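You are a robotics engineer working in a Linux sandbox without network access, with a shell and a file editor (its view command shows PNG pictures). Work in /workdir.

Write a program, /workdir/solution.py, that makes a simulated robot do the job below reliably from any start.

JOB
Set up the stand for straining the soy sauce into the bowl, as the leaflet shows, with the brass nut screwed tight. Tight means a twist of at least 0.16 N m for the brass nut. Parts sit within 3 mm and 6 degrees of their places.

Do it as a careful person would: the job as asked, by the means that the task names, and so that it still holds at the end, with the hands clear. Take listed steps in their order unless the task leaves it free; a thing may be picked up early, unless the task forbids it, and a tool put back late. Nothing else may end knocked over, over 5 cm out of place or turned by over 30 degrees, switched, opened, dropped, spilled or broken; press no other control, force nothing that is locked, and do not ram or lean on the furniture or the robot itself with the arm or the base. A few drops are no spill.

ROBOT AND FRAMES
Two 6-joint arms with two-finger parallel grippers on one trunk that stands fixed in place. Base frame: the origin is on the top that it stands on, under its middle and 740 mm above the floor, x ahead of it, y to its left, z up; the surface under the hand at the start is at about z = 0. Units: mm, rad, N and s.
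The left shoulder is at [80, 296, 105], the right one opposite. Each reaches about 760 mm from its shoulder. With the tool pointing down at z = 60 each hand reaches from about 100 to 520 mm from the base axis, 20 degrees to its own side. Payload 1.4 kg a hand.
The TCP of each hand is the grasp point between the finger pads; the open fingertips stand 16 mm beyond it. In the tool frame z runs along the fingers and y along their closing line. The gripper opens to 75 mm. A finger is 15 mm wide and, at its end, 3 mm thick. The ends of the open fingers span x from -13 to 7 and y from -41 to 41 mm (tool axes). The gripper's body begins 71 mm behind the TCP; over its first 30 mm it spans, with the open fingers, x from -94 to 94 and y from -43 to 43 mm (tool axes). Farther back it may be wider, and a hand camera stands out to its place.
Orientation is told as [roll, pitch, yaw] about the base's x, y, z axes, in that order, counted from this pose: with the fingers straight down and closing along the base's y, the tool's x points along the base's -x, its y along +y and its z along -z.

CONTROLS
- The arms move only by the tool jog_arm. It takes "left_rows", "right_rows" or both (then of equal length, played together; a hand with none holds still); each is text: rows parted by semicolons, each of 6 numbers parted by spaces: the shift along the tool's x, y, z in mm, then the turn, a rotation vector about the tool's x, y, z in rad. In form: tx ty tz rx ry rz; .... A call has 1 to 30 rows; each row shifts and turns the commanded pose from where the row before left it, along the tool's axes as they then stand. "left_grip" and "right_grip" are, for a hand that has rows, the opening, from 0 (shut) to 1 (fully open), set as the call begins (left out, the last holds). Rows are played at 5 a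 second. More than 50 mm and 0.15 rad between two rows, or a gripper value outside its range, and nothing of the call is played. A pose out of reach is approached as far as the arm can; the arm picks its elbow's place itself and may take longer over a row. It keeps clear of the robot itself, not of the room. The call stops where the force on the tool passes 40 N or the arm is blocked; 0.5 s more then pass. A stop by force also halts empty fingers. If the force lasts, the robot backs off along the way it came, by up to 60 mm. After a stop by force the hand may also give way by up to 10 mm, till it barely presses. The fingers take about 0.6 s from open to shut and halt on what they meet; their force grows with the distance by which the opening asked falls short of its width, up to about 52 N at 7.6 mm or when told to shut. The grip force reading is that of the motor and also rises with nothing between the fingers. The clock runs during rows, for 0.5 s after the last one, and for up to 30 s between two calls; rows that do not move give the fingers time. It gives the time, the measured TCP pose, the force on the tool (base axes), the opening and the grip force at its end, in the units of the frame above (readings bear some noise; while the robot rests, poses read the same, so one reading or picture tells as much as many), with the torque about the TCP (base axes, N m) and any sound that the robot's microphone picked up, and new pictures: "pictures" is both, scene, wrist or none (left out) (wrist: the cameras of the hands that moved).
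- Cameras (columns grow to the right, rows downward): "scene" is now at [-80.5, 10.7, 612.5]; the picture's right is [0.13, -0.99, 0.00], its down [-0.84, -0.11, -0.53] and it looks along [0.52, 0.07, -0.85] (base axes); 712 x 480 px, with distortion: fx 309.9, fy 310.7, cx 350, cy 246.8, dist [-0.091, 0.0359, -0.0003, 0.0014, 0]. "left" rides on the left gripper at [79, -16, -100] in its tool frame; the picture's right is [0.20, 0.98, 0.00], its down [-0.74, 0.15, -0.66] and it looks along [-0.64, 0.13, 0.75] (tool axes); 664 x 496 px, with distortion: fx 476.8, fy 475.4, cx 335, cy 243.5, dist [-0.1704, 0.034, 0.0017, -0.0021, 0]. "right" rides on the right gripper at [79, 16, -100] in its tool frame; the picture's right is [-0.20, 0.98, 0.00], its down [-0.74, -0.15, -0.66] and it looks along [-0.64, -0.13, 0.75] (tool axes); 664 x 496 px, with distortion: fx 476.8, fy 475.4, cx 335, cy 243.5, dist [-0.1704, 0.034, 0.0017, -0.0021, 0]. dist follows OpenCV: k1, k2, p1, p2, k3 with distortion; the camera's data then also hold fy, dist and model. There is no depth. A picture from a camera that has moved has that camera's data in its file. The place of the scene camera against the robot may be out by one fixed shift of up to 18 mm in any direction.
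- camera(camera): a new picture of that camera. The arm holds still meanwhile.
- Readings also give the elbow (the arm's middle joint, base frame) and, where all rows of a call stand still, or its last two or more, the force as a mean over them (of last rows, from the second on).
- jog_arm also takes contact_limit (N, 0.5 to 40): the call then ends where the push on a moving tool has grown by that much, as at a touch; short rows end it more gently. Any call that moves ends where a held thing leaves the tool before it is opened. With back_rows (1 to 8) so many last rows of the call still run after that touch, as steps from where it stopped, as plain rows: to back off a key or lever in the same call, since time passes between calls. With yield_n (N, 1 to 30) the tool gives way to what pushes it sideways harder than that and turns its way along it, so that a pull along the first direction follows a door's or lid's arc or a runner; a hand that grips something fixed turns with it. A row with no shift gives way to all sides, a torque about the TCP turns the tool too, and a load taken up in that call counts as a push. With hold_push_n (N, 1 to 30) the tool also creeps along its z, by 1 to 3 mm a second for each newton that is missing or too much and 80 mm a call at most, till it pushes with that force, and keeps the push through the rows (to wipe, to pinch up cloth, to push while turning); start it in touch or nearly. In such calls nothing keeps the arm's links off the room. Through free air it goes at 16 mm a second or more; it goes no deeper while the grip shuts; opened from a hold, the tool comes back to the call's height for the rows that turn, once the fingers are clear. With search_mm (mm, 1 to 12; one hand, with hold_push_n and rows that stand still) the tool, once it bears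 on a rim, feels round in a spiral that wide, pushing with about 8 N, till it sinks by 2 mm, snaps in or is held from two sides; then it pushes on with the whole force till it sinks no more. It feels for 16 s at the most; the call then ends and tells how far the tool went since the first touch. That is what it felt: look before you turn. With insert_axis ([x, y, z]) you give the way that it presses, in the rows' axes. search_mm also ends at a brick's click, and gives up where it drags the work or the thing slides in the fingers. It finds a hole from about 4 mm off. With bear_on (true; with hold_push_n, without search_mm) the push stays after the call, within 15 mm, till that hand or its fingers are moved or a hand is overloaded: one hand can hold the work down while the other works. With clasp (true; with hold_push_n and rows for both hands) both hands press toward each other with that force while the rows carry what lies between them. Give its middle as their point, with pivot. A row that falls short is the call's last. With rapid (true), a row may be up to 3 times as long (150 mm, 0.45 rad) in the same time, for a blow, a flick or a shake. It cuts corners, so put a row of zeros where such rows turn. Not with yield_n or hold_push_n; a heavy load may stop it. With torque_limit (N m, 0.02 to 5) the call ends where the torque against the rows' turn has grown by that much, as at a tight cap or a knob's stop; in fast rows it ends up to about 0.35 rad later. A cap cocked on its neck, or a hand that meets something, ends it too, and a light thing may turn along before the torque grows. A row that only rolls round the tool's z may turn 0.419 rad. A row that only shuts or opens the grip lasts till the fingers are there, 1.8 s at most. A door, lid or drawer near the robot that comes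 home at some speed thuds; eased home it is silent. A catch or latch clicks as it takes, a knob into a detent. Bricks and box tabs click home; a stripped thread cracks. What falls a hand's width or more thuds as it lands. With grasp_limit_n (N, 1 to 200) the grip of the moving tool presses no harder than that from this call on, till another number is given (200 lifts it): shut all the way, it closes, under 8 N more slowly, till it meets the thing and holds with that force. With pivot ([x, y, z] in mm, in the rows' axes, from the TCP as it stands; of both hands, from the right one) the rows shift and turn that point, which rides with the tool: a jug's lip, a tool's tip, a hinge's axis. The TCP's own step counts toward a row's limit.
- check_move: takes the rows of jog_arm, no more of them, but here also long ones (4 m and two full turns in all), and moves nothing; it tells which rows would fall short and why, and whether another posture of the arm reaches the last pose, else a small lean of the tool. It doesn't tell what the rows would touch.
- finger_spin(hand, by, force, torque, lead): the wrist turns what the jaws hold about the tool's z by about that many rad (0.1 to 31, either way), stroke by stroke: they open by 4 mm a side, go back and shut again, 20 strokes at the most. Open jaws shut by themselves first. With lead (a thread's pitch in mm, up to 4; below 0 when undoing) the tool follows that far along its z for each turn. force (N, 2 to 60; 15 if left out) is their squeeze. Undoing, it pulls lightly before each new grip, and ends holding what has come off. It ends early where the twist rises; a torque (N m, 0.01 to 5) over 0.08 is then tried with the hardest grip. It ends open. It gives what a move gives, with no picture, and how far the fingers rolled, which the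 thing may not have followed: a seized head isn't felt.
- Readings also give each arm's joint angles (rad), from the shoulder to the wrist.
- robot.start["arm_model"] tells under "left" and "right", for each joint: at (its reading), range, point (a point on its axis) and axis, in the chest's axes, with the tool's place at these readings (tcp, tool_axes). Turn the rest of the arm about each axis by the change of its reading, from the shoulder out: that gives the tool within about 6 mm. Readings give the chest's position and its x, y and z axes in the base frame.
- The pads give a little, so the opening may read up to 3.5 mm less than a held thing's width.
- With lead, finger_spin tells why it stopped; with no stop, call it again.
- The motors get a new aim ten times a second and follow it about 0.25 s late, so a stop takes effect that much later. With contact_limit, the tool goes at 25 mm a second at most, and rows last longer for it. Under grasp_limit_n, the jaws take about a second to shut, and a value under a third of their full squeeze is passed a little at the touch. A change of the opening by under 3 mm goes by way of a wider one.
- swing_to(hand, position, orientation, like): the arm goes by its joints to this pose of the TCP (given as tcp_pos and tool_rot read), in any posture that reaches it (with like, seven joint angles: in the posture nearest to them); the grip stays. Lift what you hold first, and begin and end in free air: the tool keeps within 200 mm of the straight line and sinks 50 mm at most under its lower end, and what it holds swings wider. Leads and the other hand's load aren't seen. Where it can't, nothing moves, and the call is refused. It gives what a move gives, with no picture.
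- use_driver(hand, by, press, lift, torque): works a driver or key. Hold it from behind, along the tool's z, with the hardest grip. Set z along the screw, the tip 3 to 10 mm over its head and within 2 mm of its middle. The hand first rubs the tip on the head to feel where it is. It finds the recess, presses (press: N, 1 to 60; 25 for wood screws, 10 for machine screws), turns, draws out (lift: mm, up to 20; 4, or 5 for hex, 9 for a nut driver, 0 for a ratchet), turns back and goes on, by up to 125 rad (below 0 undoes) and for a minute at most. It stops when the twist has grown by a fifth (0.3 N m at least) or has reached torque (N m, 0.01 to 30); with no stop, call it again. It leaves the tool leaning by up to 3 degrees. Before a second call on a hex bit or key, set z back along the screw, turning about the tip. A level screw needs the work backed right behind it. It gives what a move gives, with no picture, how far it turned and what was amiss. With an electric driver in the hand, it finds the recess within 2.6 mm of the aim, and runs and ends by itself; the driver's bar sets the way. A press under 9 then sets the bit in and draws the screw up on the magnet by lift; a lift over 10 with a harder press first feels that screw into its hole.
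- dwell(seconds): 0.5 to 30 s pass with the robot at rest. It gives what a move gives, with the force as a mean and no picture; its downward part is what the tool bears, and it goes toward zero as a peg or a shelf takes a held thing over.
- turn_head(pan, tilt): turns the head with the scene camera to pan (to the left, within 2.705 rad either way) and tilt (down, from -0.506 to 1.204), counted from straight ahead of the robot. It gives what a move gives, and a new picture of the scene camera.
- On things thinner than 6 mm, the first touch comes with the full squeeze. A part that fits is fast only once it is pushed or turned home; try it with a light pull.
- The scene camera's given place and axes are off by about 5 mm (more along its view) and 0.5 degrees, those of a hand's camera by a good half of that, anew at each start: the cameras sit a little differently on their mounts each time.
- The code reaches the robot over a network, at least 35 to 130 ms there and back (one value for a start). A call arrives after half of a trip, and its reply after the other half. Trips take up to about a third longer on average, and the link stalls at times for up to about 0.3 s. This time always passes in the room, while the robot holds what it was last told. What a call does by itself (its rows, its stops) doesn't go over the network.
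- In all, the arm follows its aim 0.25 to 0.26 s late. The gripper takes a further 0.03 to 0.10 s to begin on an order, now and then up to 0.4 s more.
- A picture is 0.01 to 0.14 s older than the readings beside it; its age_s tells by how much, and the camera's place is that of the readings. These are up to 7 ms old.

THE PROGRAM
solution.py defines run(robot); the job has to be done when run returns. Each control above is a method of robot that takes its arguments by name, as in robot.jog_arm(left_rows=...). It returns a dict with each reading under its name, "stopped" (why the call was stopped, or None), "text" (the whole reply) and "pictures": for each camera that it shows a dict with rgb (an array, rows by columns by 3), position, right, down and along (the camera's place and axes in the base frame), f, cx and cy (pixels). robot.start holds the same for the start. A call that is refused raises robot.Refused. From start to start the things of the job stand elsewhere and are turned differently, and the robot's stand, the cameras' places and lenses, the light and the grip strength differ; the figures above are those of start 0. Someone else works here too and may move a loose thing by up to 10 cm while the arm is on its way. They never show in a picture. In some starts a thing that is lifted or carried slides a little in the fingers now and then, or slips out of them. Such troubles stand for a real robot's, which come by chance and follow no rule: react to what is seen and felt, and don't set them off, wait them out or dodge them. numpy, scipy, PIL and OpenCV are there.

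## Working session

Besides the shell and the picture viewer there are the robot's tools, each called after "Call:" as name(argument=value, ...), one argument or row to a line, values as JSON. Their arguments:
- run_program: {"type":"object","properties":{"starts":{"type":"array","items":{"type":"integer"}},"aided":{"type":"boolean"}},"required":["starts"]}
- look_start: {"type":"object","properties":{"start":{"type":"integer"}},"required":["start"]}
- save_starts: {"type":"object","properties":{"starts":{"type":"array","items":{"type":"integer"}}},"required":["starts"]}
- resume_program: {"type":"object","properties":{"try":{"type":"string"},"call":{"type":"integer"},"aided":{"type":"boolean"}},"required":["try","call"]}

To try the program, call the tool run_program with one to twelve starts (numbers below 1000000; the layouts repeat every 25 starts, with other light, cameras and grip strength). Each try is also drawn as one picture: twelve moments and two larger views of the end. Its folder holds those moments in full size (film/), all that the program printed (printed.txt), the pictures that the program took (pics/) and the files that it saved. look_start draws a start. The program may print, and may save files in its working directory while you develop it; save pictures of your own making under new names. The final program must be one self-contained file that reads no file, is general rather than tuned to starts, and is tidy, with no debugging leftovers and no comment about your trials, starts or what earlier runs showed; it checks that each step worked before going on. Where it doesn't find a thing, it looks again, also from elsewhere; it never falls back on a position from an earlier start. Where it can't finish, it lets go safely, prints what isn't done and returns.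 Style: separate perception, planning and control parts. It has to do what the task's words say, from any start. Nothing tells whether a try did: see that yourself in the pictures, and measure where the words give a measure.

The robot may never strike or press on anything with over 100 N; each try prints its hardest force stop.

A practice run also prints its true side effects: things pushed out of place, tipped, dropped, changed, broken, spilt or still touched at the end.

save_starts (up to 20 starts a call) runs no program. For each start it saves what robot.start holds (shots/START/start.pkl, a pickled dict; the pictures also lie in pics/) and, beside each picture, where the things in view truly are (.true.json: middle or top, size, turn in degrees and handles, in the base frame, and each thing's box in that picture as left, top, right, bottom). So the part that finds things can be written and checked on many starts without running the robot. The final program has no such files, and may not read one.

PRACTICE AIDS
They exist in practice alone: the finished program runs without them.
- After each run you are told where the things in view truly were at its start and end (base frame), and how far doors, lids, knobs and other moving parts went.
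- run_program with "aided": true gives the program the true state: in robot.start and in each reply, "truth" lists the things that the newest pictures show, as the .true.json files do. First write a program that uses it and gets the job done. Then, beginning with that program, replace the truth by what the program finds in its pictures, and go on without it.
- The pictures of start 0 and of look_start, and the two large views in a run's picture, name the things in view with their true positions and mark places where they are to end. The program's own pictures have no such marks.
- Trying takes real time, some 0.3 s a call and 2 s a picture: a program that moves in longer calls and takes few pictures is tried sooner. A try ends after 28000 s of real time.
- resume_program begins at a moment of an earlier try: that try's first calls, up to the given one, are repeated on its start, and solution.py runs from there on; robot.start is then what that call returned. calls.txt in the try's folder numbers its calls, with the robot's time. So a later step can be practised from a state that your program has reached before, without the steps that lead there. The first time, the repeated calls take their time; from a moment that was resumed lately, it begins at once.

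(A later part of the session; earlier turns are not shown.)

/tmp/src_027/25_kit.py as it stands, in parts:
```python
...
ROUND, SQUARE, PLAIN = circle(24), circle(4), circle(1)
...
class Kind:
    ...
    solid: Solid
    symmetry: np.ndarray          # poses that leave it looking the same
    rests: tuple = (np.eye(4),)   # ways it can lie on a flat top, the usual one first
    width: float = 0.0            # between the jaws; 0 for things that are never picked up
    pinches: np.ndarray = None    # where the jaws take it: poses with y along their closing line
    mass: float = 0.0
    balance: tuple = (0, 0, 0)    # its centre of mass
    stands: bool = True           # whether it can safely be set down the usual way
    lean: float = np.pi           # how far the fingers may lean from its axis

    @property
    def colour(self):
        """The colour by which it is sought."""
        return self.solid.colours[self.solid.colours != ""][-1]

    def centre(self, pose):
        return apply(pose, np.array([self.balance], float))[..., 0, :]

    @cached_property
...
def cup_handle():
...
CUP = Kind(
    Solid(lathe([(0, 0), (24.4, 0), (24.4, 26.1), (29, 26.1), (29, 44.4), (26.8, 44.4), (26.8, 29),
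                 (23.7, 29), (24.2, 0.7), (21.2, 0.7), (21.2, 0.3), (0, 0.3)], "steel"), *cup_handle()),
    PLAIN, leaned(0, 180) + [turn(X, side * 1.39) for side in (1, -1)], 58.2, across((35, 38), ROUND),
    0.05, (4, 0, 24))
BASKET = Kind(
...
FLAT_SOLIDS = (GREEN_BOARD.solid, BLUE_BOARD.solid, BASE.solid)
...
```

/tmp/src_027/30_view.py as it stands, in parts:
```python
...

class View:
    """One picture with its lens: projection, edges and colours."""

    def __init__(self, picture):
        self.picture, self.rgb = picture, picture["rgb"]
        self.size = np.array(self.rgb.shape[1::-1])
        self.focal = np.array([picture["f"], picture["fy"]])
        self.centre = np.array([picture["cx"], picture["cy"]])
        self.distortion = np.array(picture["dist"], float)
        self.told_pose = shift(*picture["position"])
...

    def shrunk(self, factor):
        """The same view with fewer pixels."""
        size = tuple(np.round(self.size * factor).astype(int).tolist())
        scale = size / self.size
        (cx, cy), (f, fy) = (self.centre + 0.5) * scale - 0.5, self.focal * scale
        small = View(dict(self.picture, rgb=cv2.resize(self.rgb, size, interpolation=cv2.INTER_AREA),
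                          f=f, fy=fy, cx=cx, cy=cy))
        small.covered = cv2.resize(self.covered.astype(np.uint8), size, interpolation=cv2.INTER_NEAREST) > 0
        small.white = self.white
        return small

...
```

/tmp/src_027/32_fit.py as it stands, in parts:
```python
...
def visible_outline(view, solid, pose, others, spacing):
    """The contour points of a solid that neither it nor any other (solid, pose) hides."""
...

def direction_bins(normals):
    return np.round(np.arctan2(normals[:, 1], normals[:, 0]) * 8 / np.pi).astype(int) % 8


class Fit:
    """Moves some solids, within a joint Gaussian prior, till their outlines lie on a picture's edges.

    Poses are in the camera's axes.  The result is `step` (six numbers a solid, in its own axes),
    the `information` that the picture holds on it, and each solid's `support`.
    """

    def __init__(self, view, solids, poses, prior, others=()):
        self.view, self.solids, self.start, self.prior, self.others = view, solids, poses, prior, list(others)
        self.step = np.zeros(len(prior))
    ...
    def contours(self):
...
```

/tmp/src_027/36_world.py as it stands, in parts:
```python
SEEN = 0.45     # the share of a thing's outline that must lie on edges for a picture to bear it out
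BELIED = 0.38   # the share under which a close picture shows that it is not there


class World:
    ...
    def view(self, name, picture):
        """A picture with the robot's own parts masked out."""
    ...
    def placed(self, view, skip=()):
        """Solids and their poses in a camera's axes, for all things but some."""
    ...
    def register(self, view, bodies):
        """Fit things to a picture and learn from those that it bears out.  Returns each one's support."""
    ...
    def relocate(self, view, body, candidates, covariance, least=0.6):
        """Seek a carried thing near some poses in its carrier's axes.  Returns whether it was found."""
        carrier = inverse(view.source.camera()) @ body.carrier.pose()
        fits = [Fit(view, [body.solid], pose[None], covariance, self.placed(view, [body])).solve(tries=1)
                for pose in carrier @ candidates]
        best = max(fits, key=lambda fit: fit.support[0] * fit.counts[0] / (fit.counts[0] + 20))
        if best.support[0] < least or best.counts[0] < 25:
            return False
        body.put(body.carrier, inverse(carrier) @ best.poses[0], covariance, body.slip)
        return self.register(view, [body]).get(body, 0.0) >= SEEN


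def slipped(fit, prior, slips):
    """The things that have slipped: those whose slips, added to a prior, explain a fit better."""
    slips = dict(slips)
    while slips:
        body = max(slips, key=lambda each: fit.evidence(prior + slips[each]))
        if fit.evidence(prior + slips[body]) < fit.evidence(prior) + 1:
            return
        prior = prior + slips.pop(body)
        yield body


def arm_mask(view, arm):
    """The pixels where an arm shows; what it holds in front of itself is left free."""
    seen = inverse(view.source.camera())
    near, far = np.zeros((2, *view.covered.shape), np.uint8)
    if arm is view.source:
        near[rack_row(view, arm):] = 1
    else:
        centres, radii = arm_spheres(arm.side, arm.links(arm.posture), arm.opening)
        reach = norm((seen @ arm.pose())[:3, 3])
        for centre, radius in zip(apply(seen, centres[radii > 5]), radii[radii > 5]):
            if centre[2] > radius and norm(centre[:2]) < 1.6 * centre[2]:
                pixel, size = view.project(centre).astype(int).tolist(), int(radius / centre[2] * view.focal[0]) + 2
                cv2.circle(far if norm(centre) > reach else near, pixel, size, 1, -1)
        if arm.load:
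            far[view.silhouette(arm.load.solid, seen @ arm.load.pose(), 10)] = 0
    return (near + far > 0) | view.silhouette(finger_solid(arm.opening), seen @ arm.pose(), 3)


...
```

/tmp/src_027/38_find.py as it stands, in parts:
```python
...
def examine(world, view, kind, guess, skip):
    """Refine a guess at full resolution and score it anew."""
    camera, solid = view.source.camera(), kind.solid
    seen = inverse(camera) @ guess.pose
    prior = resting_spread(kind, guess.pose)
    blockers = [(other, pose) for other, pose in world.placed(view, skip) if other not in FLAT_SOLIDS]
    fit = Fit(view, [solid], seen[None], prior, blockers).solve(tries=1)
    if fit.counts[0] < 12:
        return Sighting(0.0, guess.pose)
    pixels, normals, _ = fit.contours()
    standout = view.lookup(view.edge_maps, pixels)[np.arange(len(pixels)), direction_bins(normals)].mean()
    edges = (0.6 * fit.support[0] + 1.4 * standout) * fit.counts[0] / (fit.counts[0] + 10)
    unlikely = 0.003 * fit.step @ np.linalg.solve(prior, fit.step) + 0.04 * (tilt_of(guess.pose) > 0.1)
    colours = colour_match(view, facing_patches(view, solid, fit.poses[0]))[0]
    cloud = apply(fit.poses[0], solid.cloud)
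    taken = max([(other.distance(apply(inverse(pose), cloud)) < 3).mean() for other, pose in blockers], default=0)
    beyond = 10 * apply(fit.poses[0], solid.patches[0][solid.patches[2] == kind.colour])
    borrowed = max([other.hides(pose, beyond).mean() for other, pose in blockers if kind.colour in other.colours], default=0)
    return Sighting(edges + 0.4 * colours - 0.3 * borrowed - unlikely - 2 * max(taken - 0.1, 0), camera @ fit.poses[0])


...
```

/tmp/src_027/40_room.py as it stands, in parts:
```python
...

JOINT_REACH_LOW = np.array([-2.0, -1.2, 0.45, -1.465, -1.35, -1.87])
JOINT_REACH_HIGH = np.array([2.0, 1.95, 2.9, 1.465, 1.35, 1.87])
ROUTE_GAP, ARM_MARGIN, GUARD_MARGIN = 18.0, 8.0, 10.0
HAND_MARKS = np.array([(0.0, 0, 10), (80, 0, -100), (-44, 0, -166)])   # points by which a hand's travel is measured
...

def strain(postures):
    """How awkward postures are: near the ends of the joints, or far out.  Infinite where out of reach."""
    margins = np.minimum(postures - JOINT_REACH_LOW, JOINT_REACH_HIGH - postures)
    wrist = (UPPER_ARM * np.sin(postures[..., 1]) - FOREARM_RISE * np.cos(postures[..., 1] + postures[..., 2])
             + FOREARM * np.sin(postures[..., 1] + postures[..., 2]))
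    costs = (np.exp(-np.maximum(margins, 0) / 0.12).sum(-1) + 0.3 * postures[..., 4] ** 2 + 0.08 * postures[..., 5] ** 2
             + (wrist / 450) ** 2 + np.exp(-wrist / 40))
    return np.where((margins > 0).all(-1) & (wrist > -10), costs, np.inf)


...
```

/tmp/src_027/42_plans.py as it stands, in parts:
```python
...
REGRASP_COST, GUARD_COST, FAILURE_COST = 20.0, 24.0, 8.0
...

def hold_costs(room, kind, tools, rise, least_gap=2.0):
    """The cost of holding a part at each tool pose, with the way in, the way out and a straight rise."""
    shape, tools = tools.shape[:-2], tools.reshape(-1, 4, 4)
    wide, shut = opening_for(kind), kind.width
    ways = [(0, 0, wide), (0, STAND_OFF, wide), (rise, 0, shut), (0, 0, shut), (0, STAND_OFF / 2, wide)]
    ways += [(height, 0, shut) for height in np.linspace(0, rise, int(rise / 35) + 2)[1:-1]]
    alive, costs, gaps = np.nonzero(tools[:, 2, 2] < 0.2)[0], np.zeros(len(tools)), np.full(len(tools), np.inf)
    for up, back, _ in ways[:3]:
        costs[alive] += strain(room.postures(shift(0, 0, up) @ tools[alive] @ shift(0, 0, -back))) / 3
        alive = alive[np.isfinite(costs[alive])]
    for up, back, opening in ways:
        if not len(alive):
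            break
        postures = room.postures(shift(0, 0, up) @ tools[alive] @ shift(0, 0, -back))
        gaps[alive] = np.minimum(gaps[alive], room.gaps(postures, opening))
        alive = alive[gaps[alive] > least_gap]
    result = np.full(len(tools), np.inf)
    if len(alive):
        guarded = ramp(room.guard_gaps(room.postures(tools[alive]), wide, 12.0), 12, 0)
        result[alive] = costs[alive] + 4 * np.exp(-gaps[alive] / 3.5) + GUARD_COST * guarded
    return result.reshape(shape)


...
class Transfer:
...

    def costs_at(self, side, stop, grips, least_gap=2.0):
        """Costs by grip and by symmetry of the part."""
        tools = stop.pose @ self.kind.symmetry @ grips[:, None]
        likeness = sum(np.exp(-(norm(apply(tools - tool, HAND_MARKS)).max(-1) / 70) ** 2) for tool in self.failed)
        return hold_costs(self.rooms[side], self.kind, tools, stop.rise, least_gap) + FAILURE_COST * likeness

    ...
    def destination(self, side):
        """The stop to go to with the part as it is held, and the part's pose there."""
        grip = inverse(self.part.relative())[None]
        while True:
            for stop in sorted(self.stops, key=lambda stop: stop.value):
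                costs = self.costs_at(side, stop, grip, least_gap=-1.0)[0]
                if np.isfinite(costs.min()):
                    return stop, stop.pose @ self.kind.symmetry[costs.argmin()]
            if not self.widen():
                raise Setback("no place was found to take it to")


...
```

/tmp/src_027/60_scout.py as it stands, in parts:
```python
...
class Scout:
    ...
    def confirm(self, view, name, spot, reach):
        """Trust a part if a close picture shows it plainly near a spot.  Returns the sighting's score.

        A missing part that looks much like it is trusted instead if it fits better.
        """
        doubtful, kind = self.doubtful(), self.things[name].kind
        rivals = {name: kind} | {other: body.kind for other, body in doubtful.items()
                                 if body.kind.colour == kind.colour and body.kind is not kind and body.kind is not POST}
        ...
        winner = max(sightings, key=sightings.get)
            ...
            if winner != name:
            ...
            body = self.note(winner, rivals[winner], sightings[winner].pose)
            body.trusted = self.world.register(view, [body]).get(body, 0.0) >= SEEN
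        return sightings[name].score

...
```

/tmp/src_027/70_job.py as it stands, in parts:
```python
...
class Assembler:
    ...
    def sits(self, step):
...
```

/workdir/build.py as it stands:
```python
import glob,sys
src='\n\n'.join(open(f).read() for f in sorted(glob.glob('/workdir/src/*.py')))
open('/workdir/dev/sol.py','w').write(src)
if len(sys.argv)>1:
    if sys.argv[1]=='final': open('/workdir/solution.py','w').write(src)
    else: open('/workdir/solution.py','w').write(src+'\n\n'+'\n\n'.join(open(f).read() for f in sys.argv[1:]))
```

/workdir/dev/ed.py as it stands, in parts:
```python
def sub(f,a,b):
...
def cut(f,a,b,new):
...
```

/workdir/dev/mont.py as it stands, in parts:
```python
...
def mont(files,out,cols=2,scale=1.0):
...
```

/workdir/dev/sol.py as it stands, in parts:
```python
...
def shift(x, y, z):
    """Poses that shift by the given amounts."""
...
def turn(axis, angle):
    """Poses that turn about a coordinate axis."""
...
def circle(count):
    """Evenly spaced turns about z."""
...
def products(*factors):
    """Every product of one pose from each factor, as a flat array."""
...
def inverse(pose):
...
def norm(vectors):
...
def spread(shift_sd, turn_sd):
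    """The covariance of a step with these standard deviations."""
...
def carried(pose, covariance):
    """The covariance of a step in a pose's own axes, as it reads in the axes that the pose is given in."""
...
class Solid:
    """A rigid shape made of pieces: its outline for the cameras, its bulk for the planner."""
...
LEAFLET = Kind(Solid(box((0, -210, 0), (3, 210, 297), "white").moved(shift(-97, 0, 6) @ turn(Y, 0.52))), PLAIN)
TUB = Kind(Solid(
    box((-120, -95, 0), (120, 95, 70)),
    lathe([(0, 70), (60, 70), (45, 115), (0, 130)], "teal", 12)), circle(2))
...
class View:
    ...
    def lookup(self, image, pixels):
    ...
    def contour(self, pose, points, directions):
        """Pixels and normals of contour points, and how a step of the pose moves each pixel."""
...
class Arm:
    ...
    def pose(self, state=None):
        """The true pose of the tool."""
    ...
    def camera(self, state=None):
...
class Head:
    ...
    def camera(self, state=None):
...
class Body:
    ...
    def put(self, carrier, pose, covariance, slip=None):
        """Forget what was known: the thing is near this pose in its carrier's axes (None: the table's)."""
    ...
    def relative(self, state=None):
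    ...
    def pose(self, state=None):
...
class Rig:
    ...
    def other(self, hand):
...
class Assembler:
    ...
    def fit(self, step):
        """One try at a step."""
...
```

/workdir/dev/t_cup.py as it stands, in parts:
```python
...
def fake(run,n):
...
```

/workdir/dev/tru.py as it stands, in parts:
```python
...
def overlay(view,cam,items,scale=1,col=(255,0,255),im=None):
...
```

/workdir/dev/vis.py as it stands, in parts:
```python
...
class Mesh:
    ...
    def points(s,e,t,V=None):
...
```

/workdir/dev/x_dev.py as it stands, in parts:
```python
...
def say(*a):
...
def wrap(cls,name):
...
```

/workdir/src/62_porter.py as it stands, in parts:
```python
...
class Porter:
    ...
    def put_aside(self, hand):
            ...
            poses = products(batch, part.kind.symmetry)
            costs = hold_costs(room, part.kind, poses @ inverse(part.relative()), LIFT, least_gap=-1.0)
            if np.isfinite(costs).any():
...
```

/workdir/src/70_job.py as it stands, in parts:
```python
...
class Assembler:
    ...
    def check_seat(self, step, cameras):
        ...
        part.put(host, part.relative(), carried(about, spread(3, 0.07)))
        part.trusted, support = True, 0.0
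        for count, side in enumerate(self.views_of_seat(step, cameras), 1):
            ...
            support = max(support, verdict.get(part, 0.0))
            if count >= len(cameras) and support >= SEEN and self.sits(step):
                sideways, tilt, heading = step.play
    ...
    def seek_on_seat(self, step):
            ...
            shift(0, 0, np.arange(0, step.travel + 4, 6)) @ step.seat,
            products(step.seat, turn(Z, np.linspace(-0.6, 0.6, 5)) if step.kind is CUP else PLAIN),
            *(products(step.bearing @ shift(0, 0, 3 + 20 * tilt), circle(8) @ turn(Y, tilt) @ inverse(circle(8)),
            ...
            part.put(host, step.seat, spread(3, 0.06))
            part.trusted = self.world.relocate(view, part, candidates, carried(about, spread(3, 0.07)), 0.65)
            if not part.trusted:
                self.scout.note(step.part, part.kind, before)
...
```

```bash
cd /workdir; cat > /tmp/e1.py <<'E'
import sys; sys.path.insert(0,'dev')
from ed import *
# leeway
sub('src/40_room.py',"""JOINT_REACH_LOW = np.array([-2.0, -1.2, 0.45, -1.465, -1.35, -1.87])
JOINT_REACH_HIGH = np.array([2.0, 1.95, 2.9, 1.465, 1.35, 1.87])
""","""JOINT_REACH_LOW = np.array([-2.0, -1.2, 0.52, -1.465, -1.35, -1.87])
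JOINT_REACH_HIGH = np.array([2.0, 1.95, 2.9, 1.465, 1.35, 1.87])
JOINT_LEEWAY = np.array([0.1, 0.1, 0.12, 0.03, 0.1, 0.1])   # kept in reserve, since no part is held quite as planned
""")
sub('src/40_room.py',"def strain(postures):","def strain(postures, leeway=0.0):")
sub('src/40_room.py',"np.where((margins > 0).all(-1) & (wrist > -10), costs, np.inf)","np.where((margins > -leeway).all(-1) & (wrist > -10), costs, np.inf)")
sub('src/42_plans.py','''def hold_costs(room, kind, tools, rise, least_gap=2.0):
    """The cost of holding a part at each tool pose, with the way in, the way out and a straight rise."""
    shape, tools = tools.shape[:-2], tools.reshape(-1, 4, 4)
''','''def hold_costs(room, kind, tools, rise, held=False):
    """The cost of holding a part at each tool pose, with the way in, the way out and a straight rise.

    For a part that is held already, the reserves of room and of reach may be used up.
    """
    shape, tools = tools.shape[:-2], tools.reshape(-1, 4, 4)
    least_gap, leeway = (-1.0, JOINT_LEEWAY) if held else (2.0, 0.0)
''')
sub('src/42_plans.py',"shift(0, 0, -back))) / 3","shift(0, 0, -back)), leeway) / 3")
sub('src/42_plans.py',"def costs_at(self, side, stop, grips, least_gap=2.0):","def costs_at(self, side, stop, grips, held=False):")
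sub('src/42_plans.py',"stop.rise, least_gap) + FAILURE_COST","stop.rise, held) + FAILURE_COST")
sub('src/42_plans.py',"grip, least_gap=-1.0)[0]","grip, held=True)[0]")
sub('src/62_porter.py',"LIFT, least_gap=-1.0)","LIFT, held=True)")
# handle
sub('src/25_kit.py',"""    lean: float = np.pi           # how far the fingers may lean from its axis
""","""    lean: float = np.pi           # how far the fingers may lean from its axis
    handle: Solid = None          # what alone tells the heading of a round thing
""")
sub('src/25_kit.py',"    0.05, (4, 0, 24))","    0.05, (4, 0, 24), handle=Solid(*cup_handle()))")
sub('src/32_fit.py','''class Fit:
''','''def standout(view, solid, pose, others, caution):
    """How far a solid's visible outline stands out in a picture; caution discounts an outline of few points."""
    outline = visible_outline(view, solid, pose, others, 3.0)
    pixels, normals, _ = view.contour(pose, *outline[:2])
    return view.lookup(view.edge_maps, pixels)[np.arange(len(pixels)), direction_bins(normals)].sum() / (len(pixels) + caution)


class Fit:
''')
sub('src/36_world.py','''BELIED = 0.38   # the share under which a close picture shows that it is not there
''','''BELIED = 0.38   # the share under which a close picture shows that it is not there
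PLAIN_HANDLE = 0.13   # how far a handle must stand out in a picture to count as seen
''')
sub('src/36_world.py','''        return self.register(view, [body]).get(body, 0.0) >= SEEN

''','''        return self.register(view, [body]).get(body, 0.0) >= SEEN

    def orient(self, view, body):
        """Turn a round thing to where a picture shows its handle, if it has one.  Returns whether its heading is sure."""
        if body.kind.handle is None:
            return True
        turns = circle(120)
        poses = inverse(view.source.camera()) @ body.pose() @ turns
        others = self.placed(view, [each for each in self.bodies if each is body or not each.trusted])
        others = [other for other in others if other[0] not in FLAT_SOLIDS] + [(Solid(body.solid.pieces[0]), poses[0])]
        marks = np.array([standout(view, body.kind.handle, pose, others, 60) for pose in poses])
        unturned = turns[:, 0, 0] > 0.99
        best = (marks + 0.04 * unturned).argmax()
        if marks[best] > PLAIN_HANDLE and not unturned[best]:
            body.put(body.carrier, body.relative() @ turns[best], spread(2, 0.06), body.slip)
            self.register(view, [body])
        return marks[best] > PLAIN_HANDLE

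''')
sub('src/60_scout.py',"body.trusted = self.world.register(view, [body]).get(body, 0.0) >= SEEN\n","body.trusted = self.world.register(view, [body]).get(body, 0.0) >= SEEN and self.world.orient(view, body)\n")
sub('src/70_job.py',"part.trusted, support = True, 0.0","part.trusted, support, oriented = True, 0.0, False")
sub('src/70_job.py',"""            if count >= len(cameras) and support >= SEEN and self.sits(step):""","""            oriented = oriented or self.world.orient(view, part)
            if count >= len(cameras) and support >= SEEN and oriented and self.sits(step):""")
sub('src/70_job.py',"products(step.seat, turn(Z, np.linspace(-0.6, 0.6, 5)) if step.kind is CUP else PLAIN),","products(step.seat, ROUND if step.kind.handle else PLAIN),")
sub('src/70_job.py',"""            part.trusted = self.world.relocate(view, part, candidates, carried(about, spread(3, 0.07)), 0.65)
""","""            part.trusted = (self.world.relocate(view, part, candidates, carried(about, spread(3, 0.07)), 0.65)
                            and self.world.orient(view, part))
""")
E
python3 /tmp/e1.py; python3 build.py; grep -n "standout" src/*.py
```

```text
src/32_fit.py:19:def standout(view, solid, pose, others, caution):
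src/36_world.py:144:        marks = np.array([standout(view, body.kind.handle, pose, others, 60) for pose in poses])
src/38_find.py:134:    standout = view.lookup(view.edge_maps, pixels)[np.arange(len(pixels)), direction_bins(normals)].mean()
src/38_find.py:135:    edges = (0.6 * fit.support[0] + 1.4 * standout) * fit.counts[0] / (fit.counts[0] + 10)
```

```bash
cd /workdir; cat > /tmp/e2.py <<'E'
import sys; sys.path.insert(0,'dev')
from ed import *
cut('src/32_fit.py','def direction_bins','class Fit:','')
sub('src/30_view.py','''class View:
''','''def direction_bins(normals):
    return np.round(np.arctan2(normals[:, 1], normals[:, 0]) * 8 / np.pi).astype(int) % 8


class View:
''')
sub('src/30_view.py','''    def shrunk(self, factor):''','''    def standout(self, pixels, normals):
        """How far the picture's edges stand out at each point of a contour."""
        return self.lookup(self.edge_maps, pixels)[np.arange(len(pixels)), direction_bins(normals)]

    def shrunk(self, factor):''')
sub('src/38_find.py','''    pixels, normals, _ = fit.contours()
    standout = view.lookup(view.edge_maps, pixels)[np.arange(len(pixels)), direction_bins(normals)].mean()
''','''    standout = view.standout(*fit.contours()[:2]).mean()
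''')
sub('src/36_world.py',"standout(view, body.kind.handle, pose, others, 60)","handle_mark(view, body.kind.handle, pose, others)")
sub('src/36_world.py','''def arm_mask(view, arm):''','''def handle_mark(view, handle, pose, others):
    """How far a handle stands out in a picture; one that is mostly hidden counts for little."""
    pixels, normals, _ = view.contour(pose, *visible_outline(view, handle, pose, others, 3.0)[:2])
    return view.standout(pixels, normals).sum() / (len(pixels) + 60)


def arm_mask(view, arm):''')
E
python3 /tmp/e2.py; python3 build.py; cd dev; cat > t_or.py <<'E'
from t_cup import *
for run,n in [('027_start224',28),('027_start224',300),('027_start224',654),('027_start224',657),('027_start224',680),('027_start224',708),('027_start224',797),('027_start204',31),('027_start204',51),('027_start205',604),('027_start205',647),('025_start149',28),('027_start203',709),('027_start211',32)]:
    try: W,v,B=fake(run,n)
    except Exception as e: print(run,n,'no',e); continue
    for b in W.bodies: b.trusted=b.kind not in (TUB,LEAFLET)
    W.head.camera=(lambda c: (lambda s=None: c if s is None or np.ndim(s)==1 else np.tile(c,(len(s),1,1))))(W.head.camera())
    p=B['cup'].pose(); t0=time.time(); r=W.orient(v,B['cup']); d=inverse(p)@B['cup'].pose()
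    print(run,n,r,f'turned {np.degrees(np.arctan2(d[1,0],d[0,0])):.0f} moved {norm(d[:3,3]):.1f} {time.time()-t0:.1f}s')
E
python3 t_or.py
```

```text
027_start224 28 False turned 0 moved 0.0 1.4s
027_start224 300 True turned -153 moved 0.3 2.1s
027_start224 654 True turned -145 moved 0.5 2.4s
027_start224 657 True turned -141 moved 1.6 2.5s
027_start224 680 True turned 161 moved 1.6 2.0s
027_start224 708 True turned -0 moved 0.0 1.4s
027_start224 797 True turned 0 moved 0.0 1.9s
027_start204 31 True turned -156 moved 0.6 2.1s
027_start204 51 True turned 0 moved 0.0 1.7s
027_start205 604 True turned -0 moved 0.0 1.8s
027_start205 647 True turned -0 moved 0.0 1.8s
025_start149 28 False turned -0 moved 0.0 1.3s
027_start203 709 True turned 0 moved 0.0 2.1s
027_start211 32 True turned 0 moved 0.0 1.5s
```

```bash
cd /workdir/dev; (timeout 570 python3 t_plan.py 0 1 2 3 4 5 6 7 8 9 10 11 12 > /tmp/p1.txt 2>&1 &) ; timeout 570 python3 t_plan.py 13 14 16 18 19 20 21 22 23 24 > /tmp/p2.txt 2>&1; sleep 45; cat /tmp/p1.txt /tmp/p2.txt | grep -E "==|FAIL|REGRASP|NOWIT|missing|Error" | cut -c1-60 | tr '\n' ';' | sed 's/== /\n/g' | tr -s ' '
```

```text
layout 0 [360. 70.]; spacer 7.0s [28, 24] l lean 24 tcp [ 0. 3. 23.] guar; cup 11.4s [84, 39] r lean 18 tcp [ 2. 3. 34.] gua;
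layout 1 [360. 70.]; lower arm 8.1s [36, 10] l lean 6 tcp [-0. -4. 34.] guard;
layout 2 [360. 70.];
layout 3 [345. -32.]; lower arm 7.2s [57, 41] l lean 6 tcp [-0. -4. 34.] guard;
layout 4 [360. -30.]; lower arm 6.8s [50, 39] l lean 24 tcp [ 0. -4. 32.] guar;
layout 5 [360. 270.]; lower arm 11.1s [5, 11] l lean 36 tcp [ 0. 4. 37.] guar; nut 32.2s [44, 16] l lean 0 tcp [ 1. -1. 23.] guar;
layout 6 [ 360. -130.]; nut 24.2s [29, 41] l lean 42 tcp [-4. -4. 21.] gua;
layout 7 [360. 70.]; lower arm 9.3s [36, 50] l lean 36 tcp [ 0. 4. 37.] guar;
layout 8 [ 360. -180.]; lower arm 1.0s [32, 5] l lean 36 tcp [-3. 0. 32.] guard;
layout 9 [360. -30.];
layout 10 [328. -6.]; lower arm 3.1s [58, 55] l lean 24 tcp [-0. -4. 32.] guar; spacer 3.0s [32, 26] l lean 30 tcp [-4. 0. 22.] guar;
layout 11 [ 360. -180.]; lower arm 2.0s [27, 5] l lean 30 tcp [-3. -0. 32.] guard; cup 6.8s [91, 24] r lean 24 tcp [-2. -3. 36.] guar;
layout 12 [360. -30.]; spacer 4.2s [26, 23] l lean 42 tcp [ 6. -0. 21.] guar;
layout 13 [352. -19.]; cup 18.5s [102, 46] r lean 18 tcp [ 2. 3. 34.] gu;
layout 14 [ 360. -230.]; lower arm 3.6s [22, 5] l lean 6 tcp [-4. 0. 34.] guard ;
layout 16 [310. 20.];
layout 18 [360. -30.]; lower arm 9.0s [50, 16] l lean 30 tcp [ 0. -3. 32.] guar; cup 14.3s [99, 44] r lean 12 tcp [ 3. 1. 47.] gua;
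layout 19 [ 360. -230.]; lower arm 2.2s [22, 5] l lean 42 tcp [-3. -0. 31.] guard;
layout 20 [360. 70.];
layout 21 [ 310. -180.]; lower arm 3.2s [36, 5] l lean 24 tcp [-4. 0. 32.] guard;
layout 22 [360. 70.]; lower arm 9.0s [36, 35] l lean 6 tcp [-0. 4. 34.] guard;
layout 23 [360. -30.]; lower arm 2.8s [50, 16] l lean 18 tcp [-4. -0. 33.] guar; spacer 4.5s [26, 23] l lean 45 tcp [-6. 0. 21.] guar;
layout 24 [355. -29.]; lower arm 4.9s [53, 44] l lean 24 tcp [-0. -4. 32.] guar; spacer 3.4s [27, 23] l lean 12 tcp [-1. -0. 23.] guar; cup 6.9s [100, 46] r lean 18 tcp [-2. 3. 34.] gua;
```

```bash
cd /workdir/dev; cat > /tmp/t.py <<'E'
import sys; sys.path.insert(0,'/workdir/dev')
from t_cup import *
ims=[]
for run,n in [('027_start224',680),('027_start224',300)]:
    W,v,B=fake(run,n)
    for b in W.bodies: b.trusted=b.kind not in (TUB,LEAFLET)
    c=W.head.camera(); W.head.camera=(lambda c: (lambda s=None: c if s is None or np.ndim(s)==1 else np.tile(c,(len(s),1,1))))(c)
    ims.append(overlay(v,c,[(CUP.solid,B['cup'].pose())],1)); W.orient(v,B['cup']); ims.append(overlay(v,c,[(CUP.solid,B['cup'].pose())],1))
mont(ims,'/workdir/view/m1.png',2,1)
E
python3 /tmp/t.py
```

```text
(no output)
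```

View /workdir/view/m1.png

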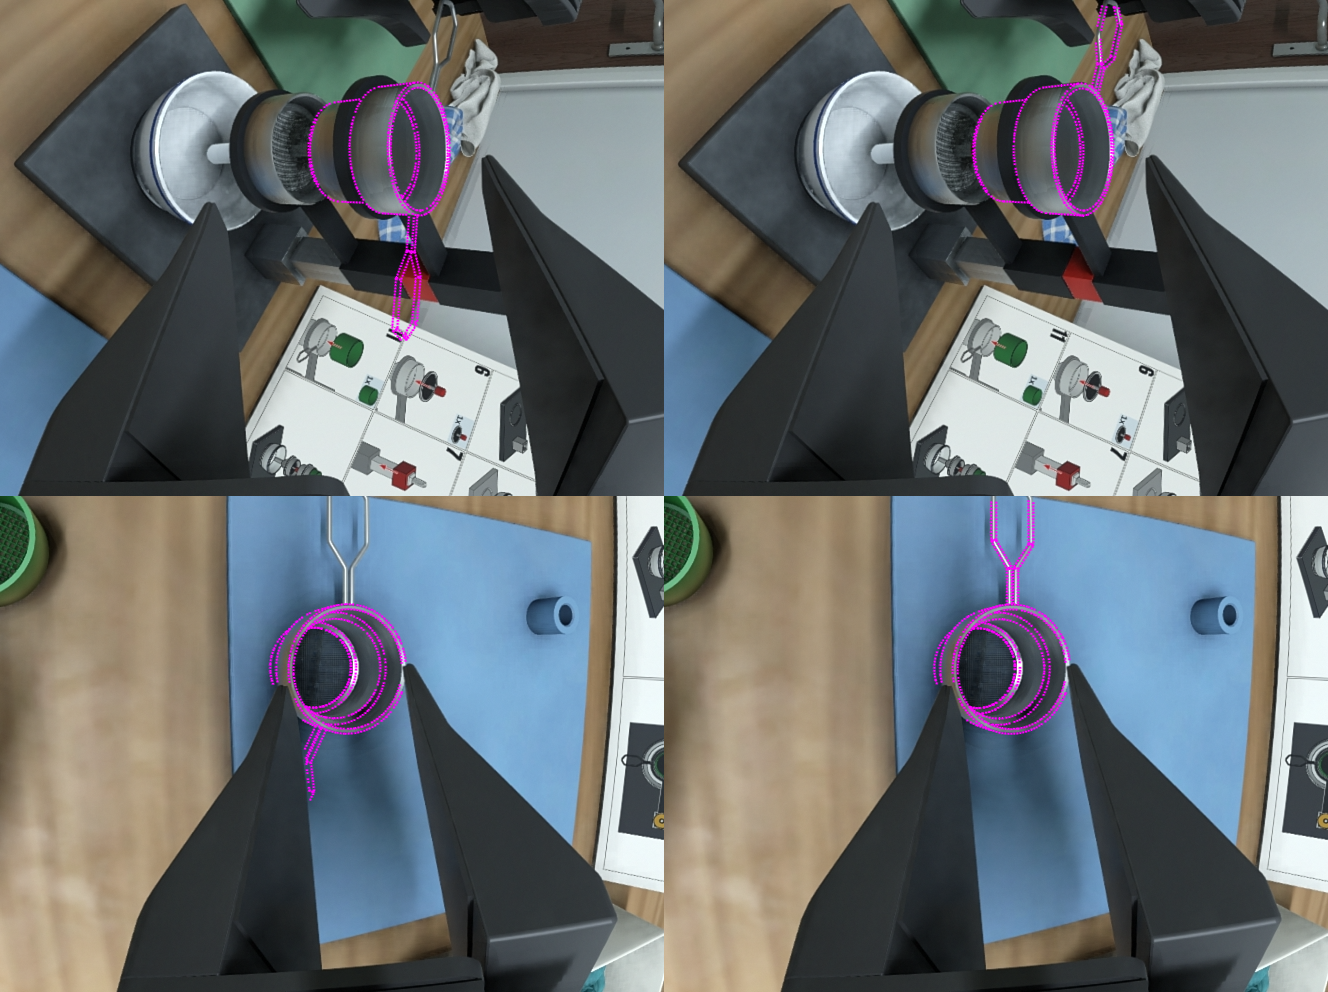

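```bash
cd /workdir; cat >> dev/x_dev.py <<'E'
@wrap(World,'orient')
def _(old,self,view,body):
    p=body.pose(); r=old(self,view,body); d=inverse(p)@body.pose()
    if body.kind.handle: say('ORIENT',bool(r),f'{np.degrees(np.arctan2(d[1,0],d[0,0])):.0f}')
    return r
E
python3 build.py dev/x_dev.py; rm -rf /tmp/src_028; cp -r src /tmp/src_028
```

```text
(no output)
```

Call:
run_program(
  starts=[216,219,220,221,222,223,218,206],
)

```text
start 216: the program ran to its end; ended at 1470 s after 655 calls; force stops 0; side effects: none; picture: runs/028_start216/film.png
truly, at the start (base frame, mm): catch bowl middle [354.0, -318.0, 29.0], turned 116.0 degrees; square post middle [400.0, 185.0, 113.0], turned -90.0 degrees; ring arm middle [313.0, 355.0, 30.0], turned -90.0 degrees; steel funnel middle [415.0, -170.0, 47.0], turned 17.0 degrees; gauze disc middle [297.0, -109.0, 24.0], turned 163.0 degrees; red spacer middle [190.0, 226.0, 18.0], turned 139.0 degrees; ring arm middle [313.0, 265.0, 30.0], turned -90.0 degrees; strainer cup middle [125.0, -106.0, 22.0], turned 139.0 degrees; seed basket middle [221.0, -230.0, 25.0], turned -19.0 degrees; brass nut middle [274.0, 146.0, 17.0], turned -43.0 degrees; green board middle [315.0, 270.0, 17.0], turned -90.0 degrees; blue board middle [315.0, -230.0, 16.0], turned -90.0 degrees; blue straining cloth middle [541.0, 282.0, 15.0]; teal t-shirt middle [387.0, -485.0, 41.0]; straining stand leaflet middle [570.0, -154.0, 133.0], turned -89.0 degrees; washing tub middle [395.0, -490.0, 35.0], turned 0.0 degrees
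truly, at the end (base frame, mm): catch bowl middle [275.0, 19.0, 41.0], turned 175.0 degrees; square post middle [379.0, 20.0, 125.0], turned -90.0 degrees; ring arm middle [316.0, 20.0, 191.0], turned -90.0 degrees; steel funnel middle [274.0, 20.0, 89.0], turned 50.0 degrees; gauze disc middle [273.0, 20.0, 129.0], turned 166.0 degrees; red spacer middle [379.0, 20.0, 160.0], turned 89.0 degrees; ring arm middle [317.0, 20.0, 127.0], turned -90.0 degrees; strainer cup middle [273.0, -9.0, 170.0], turned -91.0 degrees; seed basket middle [274.0, 19.0, 194.0], turned -7.0 degrees; brass nut middle [378.0, 20.0, 223.0], turned -40.0 degrees; green board middle [315.0, 270.0, 17.0], turned -90.0 degrees
basket: the left arm was stopped: stopped in row 5 (left hand): the arm was blocked; the commanded pose is now the measured one
end 655 calls 1470s real 2650s

start 219: the program ran to its end; ended at 1460 s after 656 calls; force stops 0; side effects: none; picture: runs/028_start219/film.png
truly, at the start (base frame, mm): catch bowl middle [455.0, -533.0, 29.0], turned -7.0 degrees; square post middle [450.0, -65.0, 113.0], turned -90.0 degrees; ring arm middle [408.0, 140.0, 30.0], turned -126.0 degrees; steel funnel middle [242.0, -655.0, 39.0], turned 53.0 degrees; gauze disc middle [360.0, -420.0, 24.0], turned -90.0 degrees; red spacer middle [196.0, -218.0, 10.0], turned 8.0 degrees; ring arm middle [363.0, 15.0, 30.0], turned -90.0 degrees; strainer cup middle [241.0, -394.0, 30.0], turned 108.0 degrees; seed basket middle [355.0, -599.0, 25.0], turned -22.0 degrees; brass nut middle [200.0, -76.0, 9.0], turned -94.0 degrees; blue board middle [365.0, -480.0, 16.0], turned -90.0 degrees; white muslin middle [631.0, 227.0, 17.0]; green board middle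 [365.0, 20.0, 17.0], turned -90.0 degrees; blue straining cloth middle [591.0, 32.0, 15.0]; teal t-shirt middle [437.0, -735.0, 41.0]; washing tub middle [445.0, -740.0, 35.0], turned 0.0 degrees
truly, at the end (base frame, mm): catch bowl middle [326.0, -230.0, 41.0], turned 24.0 degrees; square post middle [429.0, -230.0, 125.0], turned -90.0 degrees; ring arm middle [367.0, -230.0, 127.0], turned -90.0 degrees; steel funnel middle [325.0, -230.0, 89.0], turned 135.0 degrees; gauze disc middle [325.0, -230.0, 129.0], turned -62.0 degrees; red spacer middle [429.0, -230.0, 160.0], turned -89.0 degrees; ring arm middle [366.0, -230.0, 191.0], turned -90.0 degrees; strainer cup middle [324.0, -259.0, 170.0], turned -91.0 degrees; seed basket middle [324.0, -231.0, 194.0], turned 51.0 degrees; brass nut middle [428.0, -230.0, 223.0], turned -137.0 degrees
funnel: it has moved too far in the fingers
funnel: the right arm was stopped: stopped in row 1 (right hand): the held thing left the tool; the commanded pose is now the measured one
end 656 calls 1460s real 2667s

start 220: the program ran to its end; ended at 1299 s after 602 calls; force stops 0; side effects: none; picture: runs/028_start220/film.png
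truly, at the start (base frame, mm): catch bowl middle [406.0, -259.0, 29.0], turned 79.0 degrees; square post middle [447.0, 257.0, 113.0], turned -86.0 degrees; ring arm middle [306.0, 436.0, 30.0], turned -65.0 degrees; steel funnel middle [479.0, -93.0, 47.0], turned 3.0 degrees; gauze disc middle [182.0, -220.0, 16.0], turned 111.0 degrees; red spacer middle [221.0, 36.0, 10.0], turned -155.0 degrees; ring arm middle [277.0, 236.0, 30.0], turned -76.0 degrees; strainer cup middle [244.0, -125.0, 33.0], turned 8.0 degrees; seed basket middle [283.0, -290.0, 25.0], turned -25.0 degrees; brass nut middle [161.0, -45.0, 9.0], turned -104.0 degrees; green board middle [357.0, 336.0, 17.0], turned -86.0 degrees; blue board middle [365.0, -180.0, 16.0], turned -90.0 degrees; teal t-shirt middle [437.0, -435.0, 41.0]; washing tub middle [445.0, -440.0, 35.0], turned 0.0 degrees; slate base middle [360.0, 70.0, 30.0], turned -90.0 degrees; straining stand leaflet middle [620.0, -120.0, 133.0], turned -90.0 degrees
truly, at the end (base frame, mm): catch bowl middle [325.0, 70.0, 41.0], turned 137.0 degrees; square post middle [429.0, 70.0, 125.0], turned -90.0 degrees; ring arm middle [366.0, 70.0, 191.0], turned -90.0 degrees; steel funnel middle [326.0, 70.0, 89.0], turned 29.0 degrees; gauze disc middle [326.0, 70.0, 129.0], turned 136.0 degrees; red spacer middle [429.0, 70.0, 160.0], turned -91.0 degrees; ring arm middle [367.0, 70.0, 127.0], turned -90.0 degrees; strainer cup middle [324.0, 41.0, 170.0], turned -91.0 degrees; seed basket middle [324.0, 71.0, 194.0], turned 60.0 degrees; brass nut middle [428.0, 70.0, 223.0], turned -46.0 degrees
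end 602 calls 1299s real 2397s

start 221: the program ran to its end; ended at 1473 s after 658 calls; force stops 0; side effects: none; picture: runs/028_start221/film.png
truly, at the start (base frame, mm): catch bowl middle [370.0, -485.0, 29.0], turned -90.0 degrees; square post middle [389.0, -17.0, 113.0], turned -90.0 degrees; ring arm middle [219.0, 197.0, 30.0], turned -130.0 degrees; steel funnel middle [408.0, -349.0, 47.0], turned 115.0 degrees; red spacer middle [150.0, -130.0, 10.0], turned 7.0 degrees; ring arm middle [301.0, 63.0, 30.0], turned -90.0 degrees; strainer cup middle [159.0, -457.0, 26.0], turned -94.0 degrees; seed basket middle [246.0, -530.0, 25.0], turned -143.0 degrees; brass nut middle [95.0, -53.0, 9.0], turned 150.0 degrees; slate base middle [310.0, -180.0, 30.0], turned -90.0 degrees; straining stand leaflet middle [570.0, -370.0, 133.0], turned -90.0 degrees; blue board middle [315.0, -430.0, 16.0], turned -90.0 degrees; white muslin middle [581.0, 277.0, 17.0]; green board middle [304.0, 68.0, 17.0], turned -90.0 degrees; blue straining cloth middle [541.0, 82.0, 15.0]; teal t-shirt middle [387.0, -685.0, 41.0]
truly, at the end (base frame, mm): catch bowl middle [276.0, -181.0, 41.0], turned -45.0 degrees; square post middle [379.0, -180.0, 125.0], turned -90.0 degrees; ring arm middle [317.0, -180.0, 127.0], turned -90.0 degrees; steel funnel middle [276.0, -180.0, 89.0], turned 44.0 degrees; gauze disc middle [276.0, -180.0, 129.0], turned 117.0 degrees; red spacer middle [379.0, -180.0, 160.0], turned -90.0 degrees; ring arm middle [316.0, -180.0, 191.0], turned -90.0 degrees; strainer cup middle [273.0, -209.0, 170.0], turned -90.0 degrees; seed basket middle [272.0, -180.0, 194.0], turned -53.0 degrees; brass nut middle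 [378.0, -180.0, 223.0], turned 31.0 degrees
end 658 calls 1473s real 2675s

start 222: the program ran to its end; ended at 1481 s after 664 calls; force stops 0; side effects: none; picture: runs/028_start222/film.png
truly, at the start (base frame, mm): catch bowl middle [376.0, -274.0, 29.0], turned -93.0 degrees; square post middle [450.0, 235.0, 113.0], turned -90.0 degrees; ring arm middle [394.0, 518.0, 22.0], turned 121.0 degrees; steel funnel middle [462.0, -121.0, 47.0], turned -157.0 degrees; gauze disc middle [191.0, -130.0, 16.0], turned -135.0 degrees; red spacer middle [397.0, 173.0, 10.0], turned -60.0 degrees; ring arm middle [345.0, 313.0, 30.0], turned -81.0 degrees; strainer cup middle [282.0, -136.0, 30.0], turned -98.0 degrees; seed basket middle [263.0, -328.0, 22.0], turned 88.0 degrees; brass nut middle [236.0, 217.0, 17.0], turned -57.0 degrees; green board middle [365.0, 320.0, 17.0], turned -90.0 degrees; blue board middle [365.0, -180.0, 16.0], turned -90.0 degrees; teal t-shirt middle [437.0, -435.0, 41.0]; washing tub middle [445.0, -440.0, 35.0], turned 0.0 degrees; slate base middle [360.0, 70.0, 30.0], turned -90.0 degrees; straining stand leaflet middle [616.0, -110.0, 133.0], turned -90.0 degrees
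truly, at the end (base frame, mm): catch bowl middle [325.0, 70.0, 41.0], turned -34.0 degrees; ring arm middle [366.0, 70.0, 191.0], turned -90.0 degrees; steel funnel middle [324.0, 70.0, 89.0], turned -135.0 degrees; gauze disc middle [323.0, 70.0, 129.0], turned -103.0 degrees; ring arm middle [367.0, 70.0, 127.0], turned -90.0 degrees; strainer cup middle [325.0, 41.0, 170.0], turned -91.0 degrees; seed basket middle [326.0, 70.0, 194.0], turned -130.0 degrees; brass nut middle [428.0, 70.0, 223.0], turned -116.0 degrees
end 664 calls 1481s real 2735s

start 223: the program ran to its end; ended at 1550 s after 702 calls; force stops 0; side effects: none; picture: runs/028_start223/film.png
truly, at the start (base frame, mm): catch bowl middle [420.0, -335.0, 29.0], turned -90.0 degrees; square post middle [450.0, 135.0, 113.0], turned -90.0 degrees; ring arm middle [302.0, 417.0, 26.0], turned -153.0 degrees; steel funnel middle [446.0, -178.0, 47.0], turned -175.0 degrees; gauze disc middle [213.0, -396.0, 20.0], turned -18.0 degrees; red spacer middle [334.0, 84.0, 16.0], turned -140.0 degrees; ring arm middle [363.0, 215.0, 30.0], turned -90.0 degrees; strainer cup middle [157.0, -97.0, 22.0], turned 163.0 degrees; seed basket middle [239.0, -204.0, 25.0], turned 124.0 degrees; brass nut middle [533.0, 380.0, 9.0], turned 139.0 degrees; blue board middle [365.0, -280.0, 16.0], turned -90.0 degrees; green board middle [365.0, 220.0, 17.0], turned -90.0 degrees; blue straining cloth middle [591.0, 232.0, 15.0]; straining stand leaflet middle [620.0, -220.0, 133.0], turned -90.0 degrees; teal t-shirt middle [437.0, -535.0, 41.0]; washing tub middle [445.0, -540.0, 35.0], turned 0.0 degrees
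truly, at the end (base frame, mm): catch bowl middle [325.0, -32.0, 41.0], turned -46.0 degrees; square post middle [429.0, -30.0, 125.0], turned -90.0 degrees; ring arm middle [366.0, -30.0, 191.0], turned -90.0 degrees; steel funnel middle [326.0, -30.0, 89.0], turned 91.0 degrees; gauze disc middle [326.0, -30.0, 129.0], turned 129.0 degrees; red spacer middle [428.0, -30.0, 160.0], turned -180.0 degrees; ring arm middle [367.0, -30.0, 127.0], turned -90.0 degrees; strainer cup middle [323.0, -60.0, 170.0], turned -90.0 degrees; seed basket middle [324.0, -31.0, 194.0], turned -176.0 degrees; brass nut middle [428.0, -30.0, 223.0], turned 107.0 degrees
end 702 calls 1550s real 2768s

start 218: the program ran to its end; ended at 1429 s after 656 calls; force stops 0; side effects: none; picture: runs/028_start218/film.png
truly, at the start (base frame, mm): catch bowl middle [435.0, -351.0, 29.0], turned 77.0 degrees; square post middle [450.0, 135.0, 113.0], turned -90.0 degrees; ring arm middle [310.0, 394.0, 27.0], turned -164.0 degrees; steel funnel middle [446.0, -160.0, 47.0], turned -144.0 degrees; gauze disc middle [319.0, -187.0, 24.0], turned 173.0 degrees; red spacer middle [204.0, 90.0, 10.0], turned 19.0 degrees; ring arm middle [304.0, 186.0, 30.0], turned -13.0 degrees; seed basket middle [255.0, -299.0, 25.0], turned 105.0 degrees; brass nut middle [182.0, -209.0, 9.0], turned 152.0 degrees; blue board middle [365.0, -280.0, 16.0], turned -90.0 degrees; green board middle [365.0, 220.0, 17.0], turned -90.0 degrees; straining stand leaflet middle [620.0, -220.0, 133.0], turned -90.0 degrees; blue straining cloth middle [591.0, 232.0, 15.0]; teal t-shirt middle [437.0, -535.0, 41.0]; washing tub middle [445.0, -540.0, 35.0], turned 0.0 degrees; slate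 base middle [360.0, -30.0, 30.0], turned -90.0 degrees
truly, at the end (base frame, mm): catch bowl middle [326.0, -30.0, 41.0], turned 135.0 degrees; square post middle [429.0, -30.0, 125.0], turned -90.0 degrees; ring arm middle [367.0, -30.0, 127.0], turned -90.0 degrees; steel funnel middle [324.0, -29.0, 89.0], turned -94.0 degrees; gauze disc middle [322.0, -29.0, 129.0], turned -169.0 degrees; red spacer middle [429.0, -30.0, 160.0], turned -90.0 degrees; ring arm middle [366.0, -30.0, 191.0], turned -90.0 degrees; strainer cup middle [326.0, -58.0, 170.0], turned -89.0 degrees; seed basket middle [325.0, -29.0, 194.0], turned -177.0 degrees; brass nut middle [428.0, -30.0, 223.0], turned -173.0 degrees
end 656 calls 1429s real 2620s

start 206: the program ran to its end; ended at 1595 s after 689 calls; force stops 0; side effects: none; picture: runs/028_start206/film.png
truly, at the start (base frame, mm): catch bowl middle [420.0, -435.0, 29.0], turned -90.0 degrees; square post middle [450.0, 35.0, 113.0], turned -90.0 degrees; ring arm middle [295.0, 228.0, 30.0], turned -69.0 degrees; steel funnel middle [140.0, -433.0, 39.0], turned 177.0 degrees; gauze disc middle [324.0, -332.0, 24.0], turned 74.0 degrees; red spacer middle [319.0, 14.0, 18.0], turned 149.0 degrees; ring arm middle [201.0, 45.0, 27.0], turned -34.0 degrees; strainer cup middle [176.0, -247.0, 22.0], turned 71.0 degrees; seed basket middle [316.0, -410.0, 25.0], turned 5.0 degrees; brass nut middle [478.0, 304.0, 9.0], turned -136.0 degrees; blue board middle [365.0, -380.0, 16.0], turned -90.0 degrees; slate base middle [360.0, -130.0, 30.0], turned -90.0 degrees; green board middle [365.0, 120.0, 17.0], turned -90.0 degrees; straining stand leaflet middle [620.0, -320.0, 133.0], turned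 -90.0 degrees; white muslin middle [631.0, 327.0, 17.0]; blue straining cloth middle [591.0, 132.0, 15.0]
truly, at the end (base frame, mm): catch bowl middle [325.0, -130.0, 41.0], turned -46.0 degrees; square post middle [429.0, -130.0, 125.0], turned -90.0 degrees; ring arm middle [367.0, -130.0, 127.0], turned -90.0 degrees; steel funnel middle [326.0, -131.0, 89.0], turned -66.0 degrees; gauze disc middle [326.0, -131.0, 129.0], turned 86.0 degrees; red spacer middle [429.0, -130.0, 160.0], turned 91.0 degrees; ring arm middle [366.0, -130.0, 191.0], turned -90.0 degrees; strainer cup middle [324.0, -158.0, 170.0], turned -89.0 degrees; seed basket middle [324.0, -129.0, 194.0], turned 72.0 degrees; brass nut middle [428.0, -130.0, 223.0], turned 148.0 degrees
cup: no way was found to take it up
cup: no way was found to take it up
end 689 calls 1595s real 3061s
```

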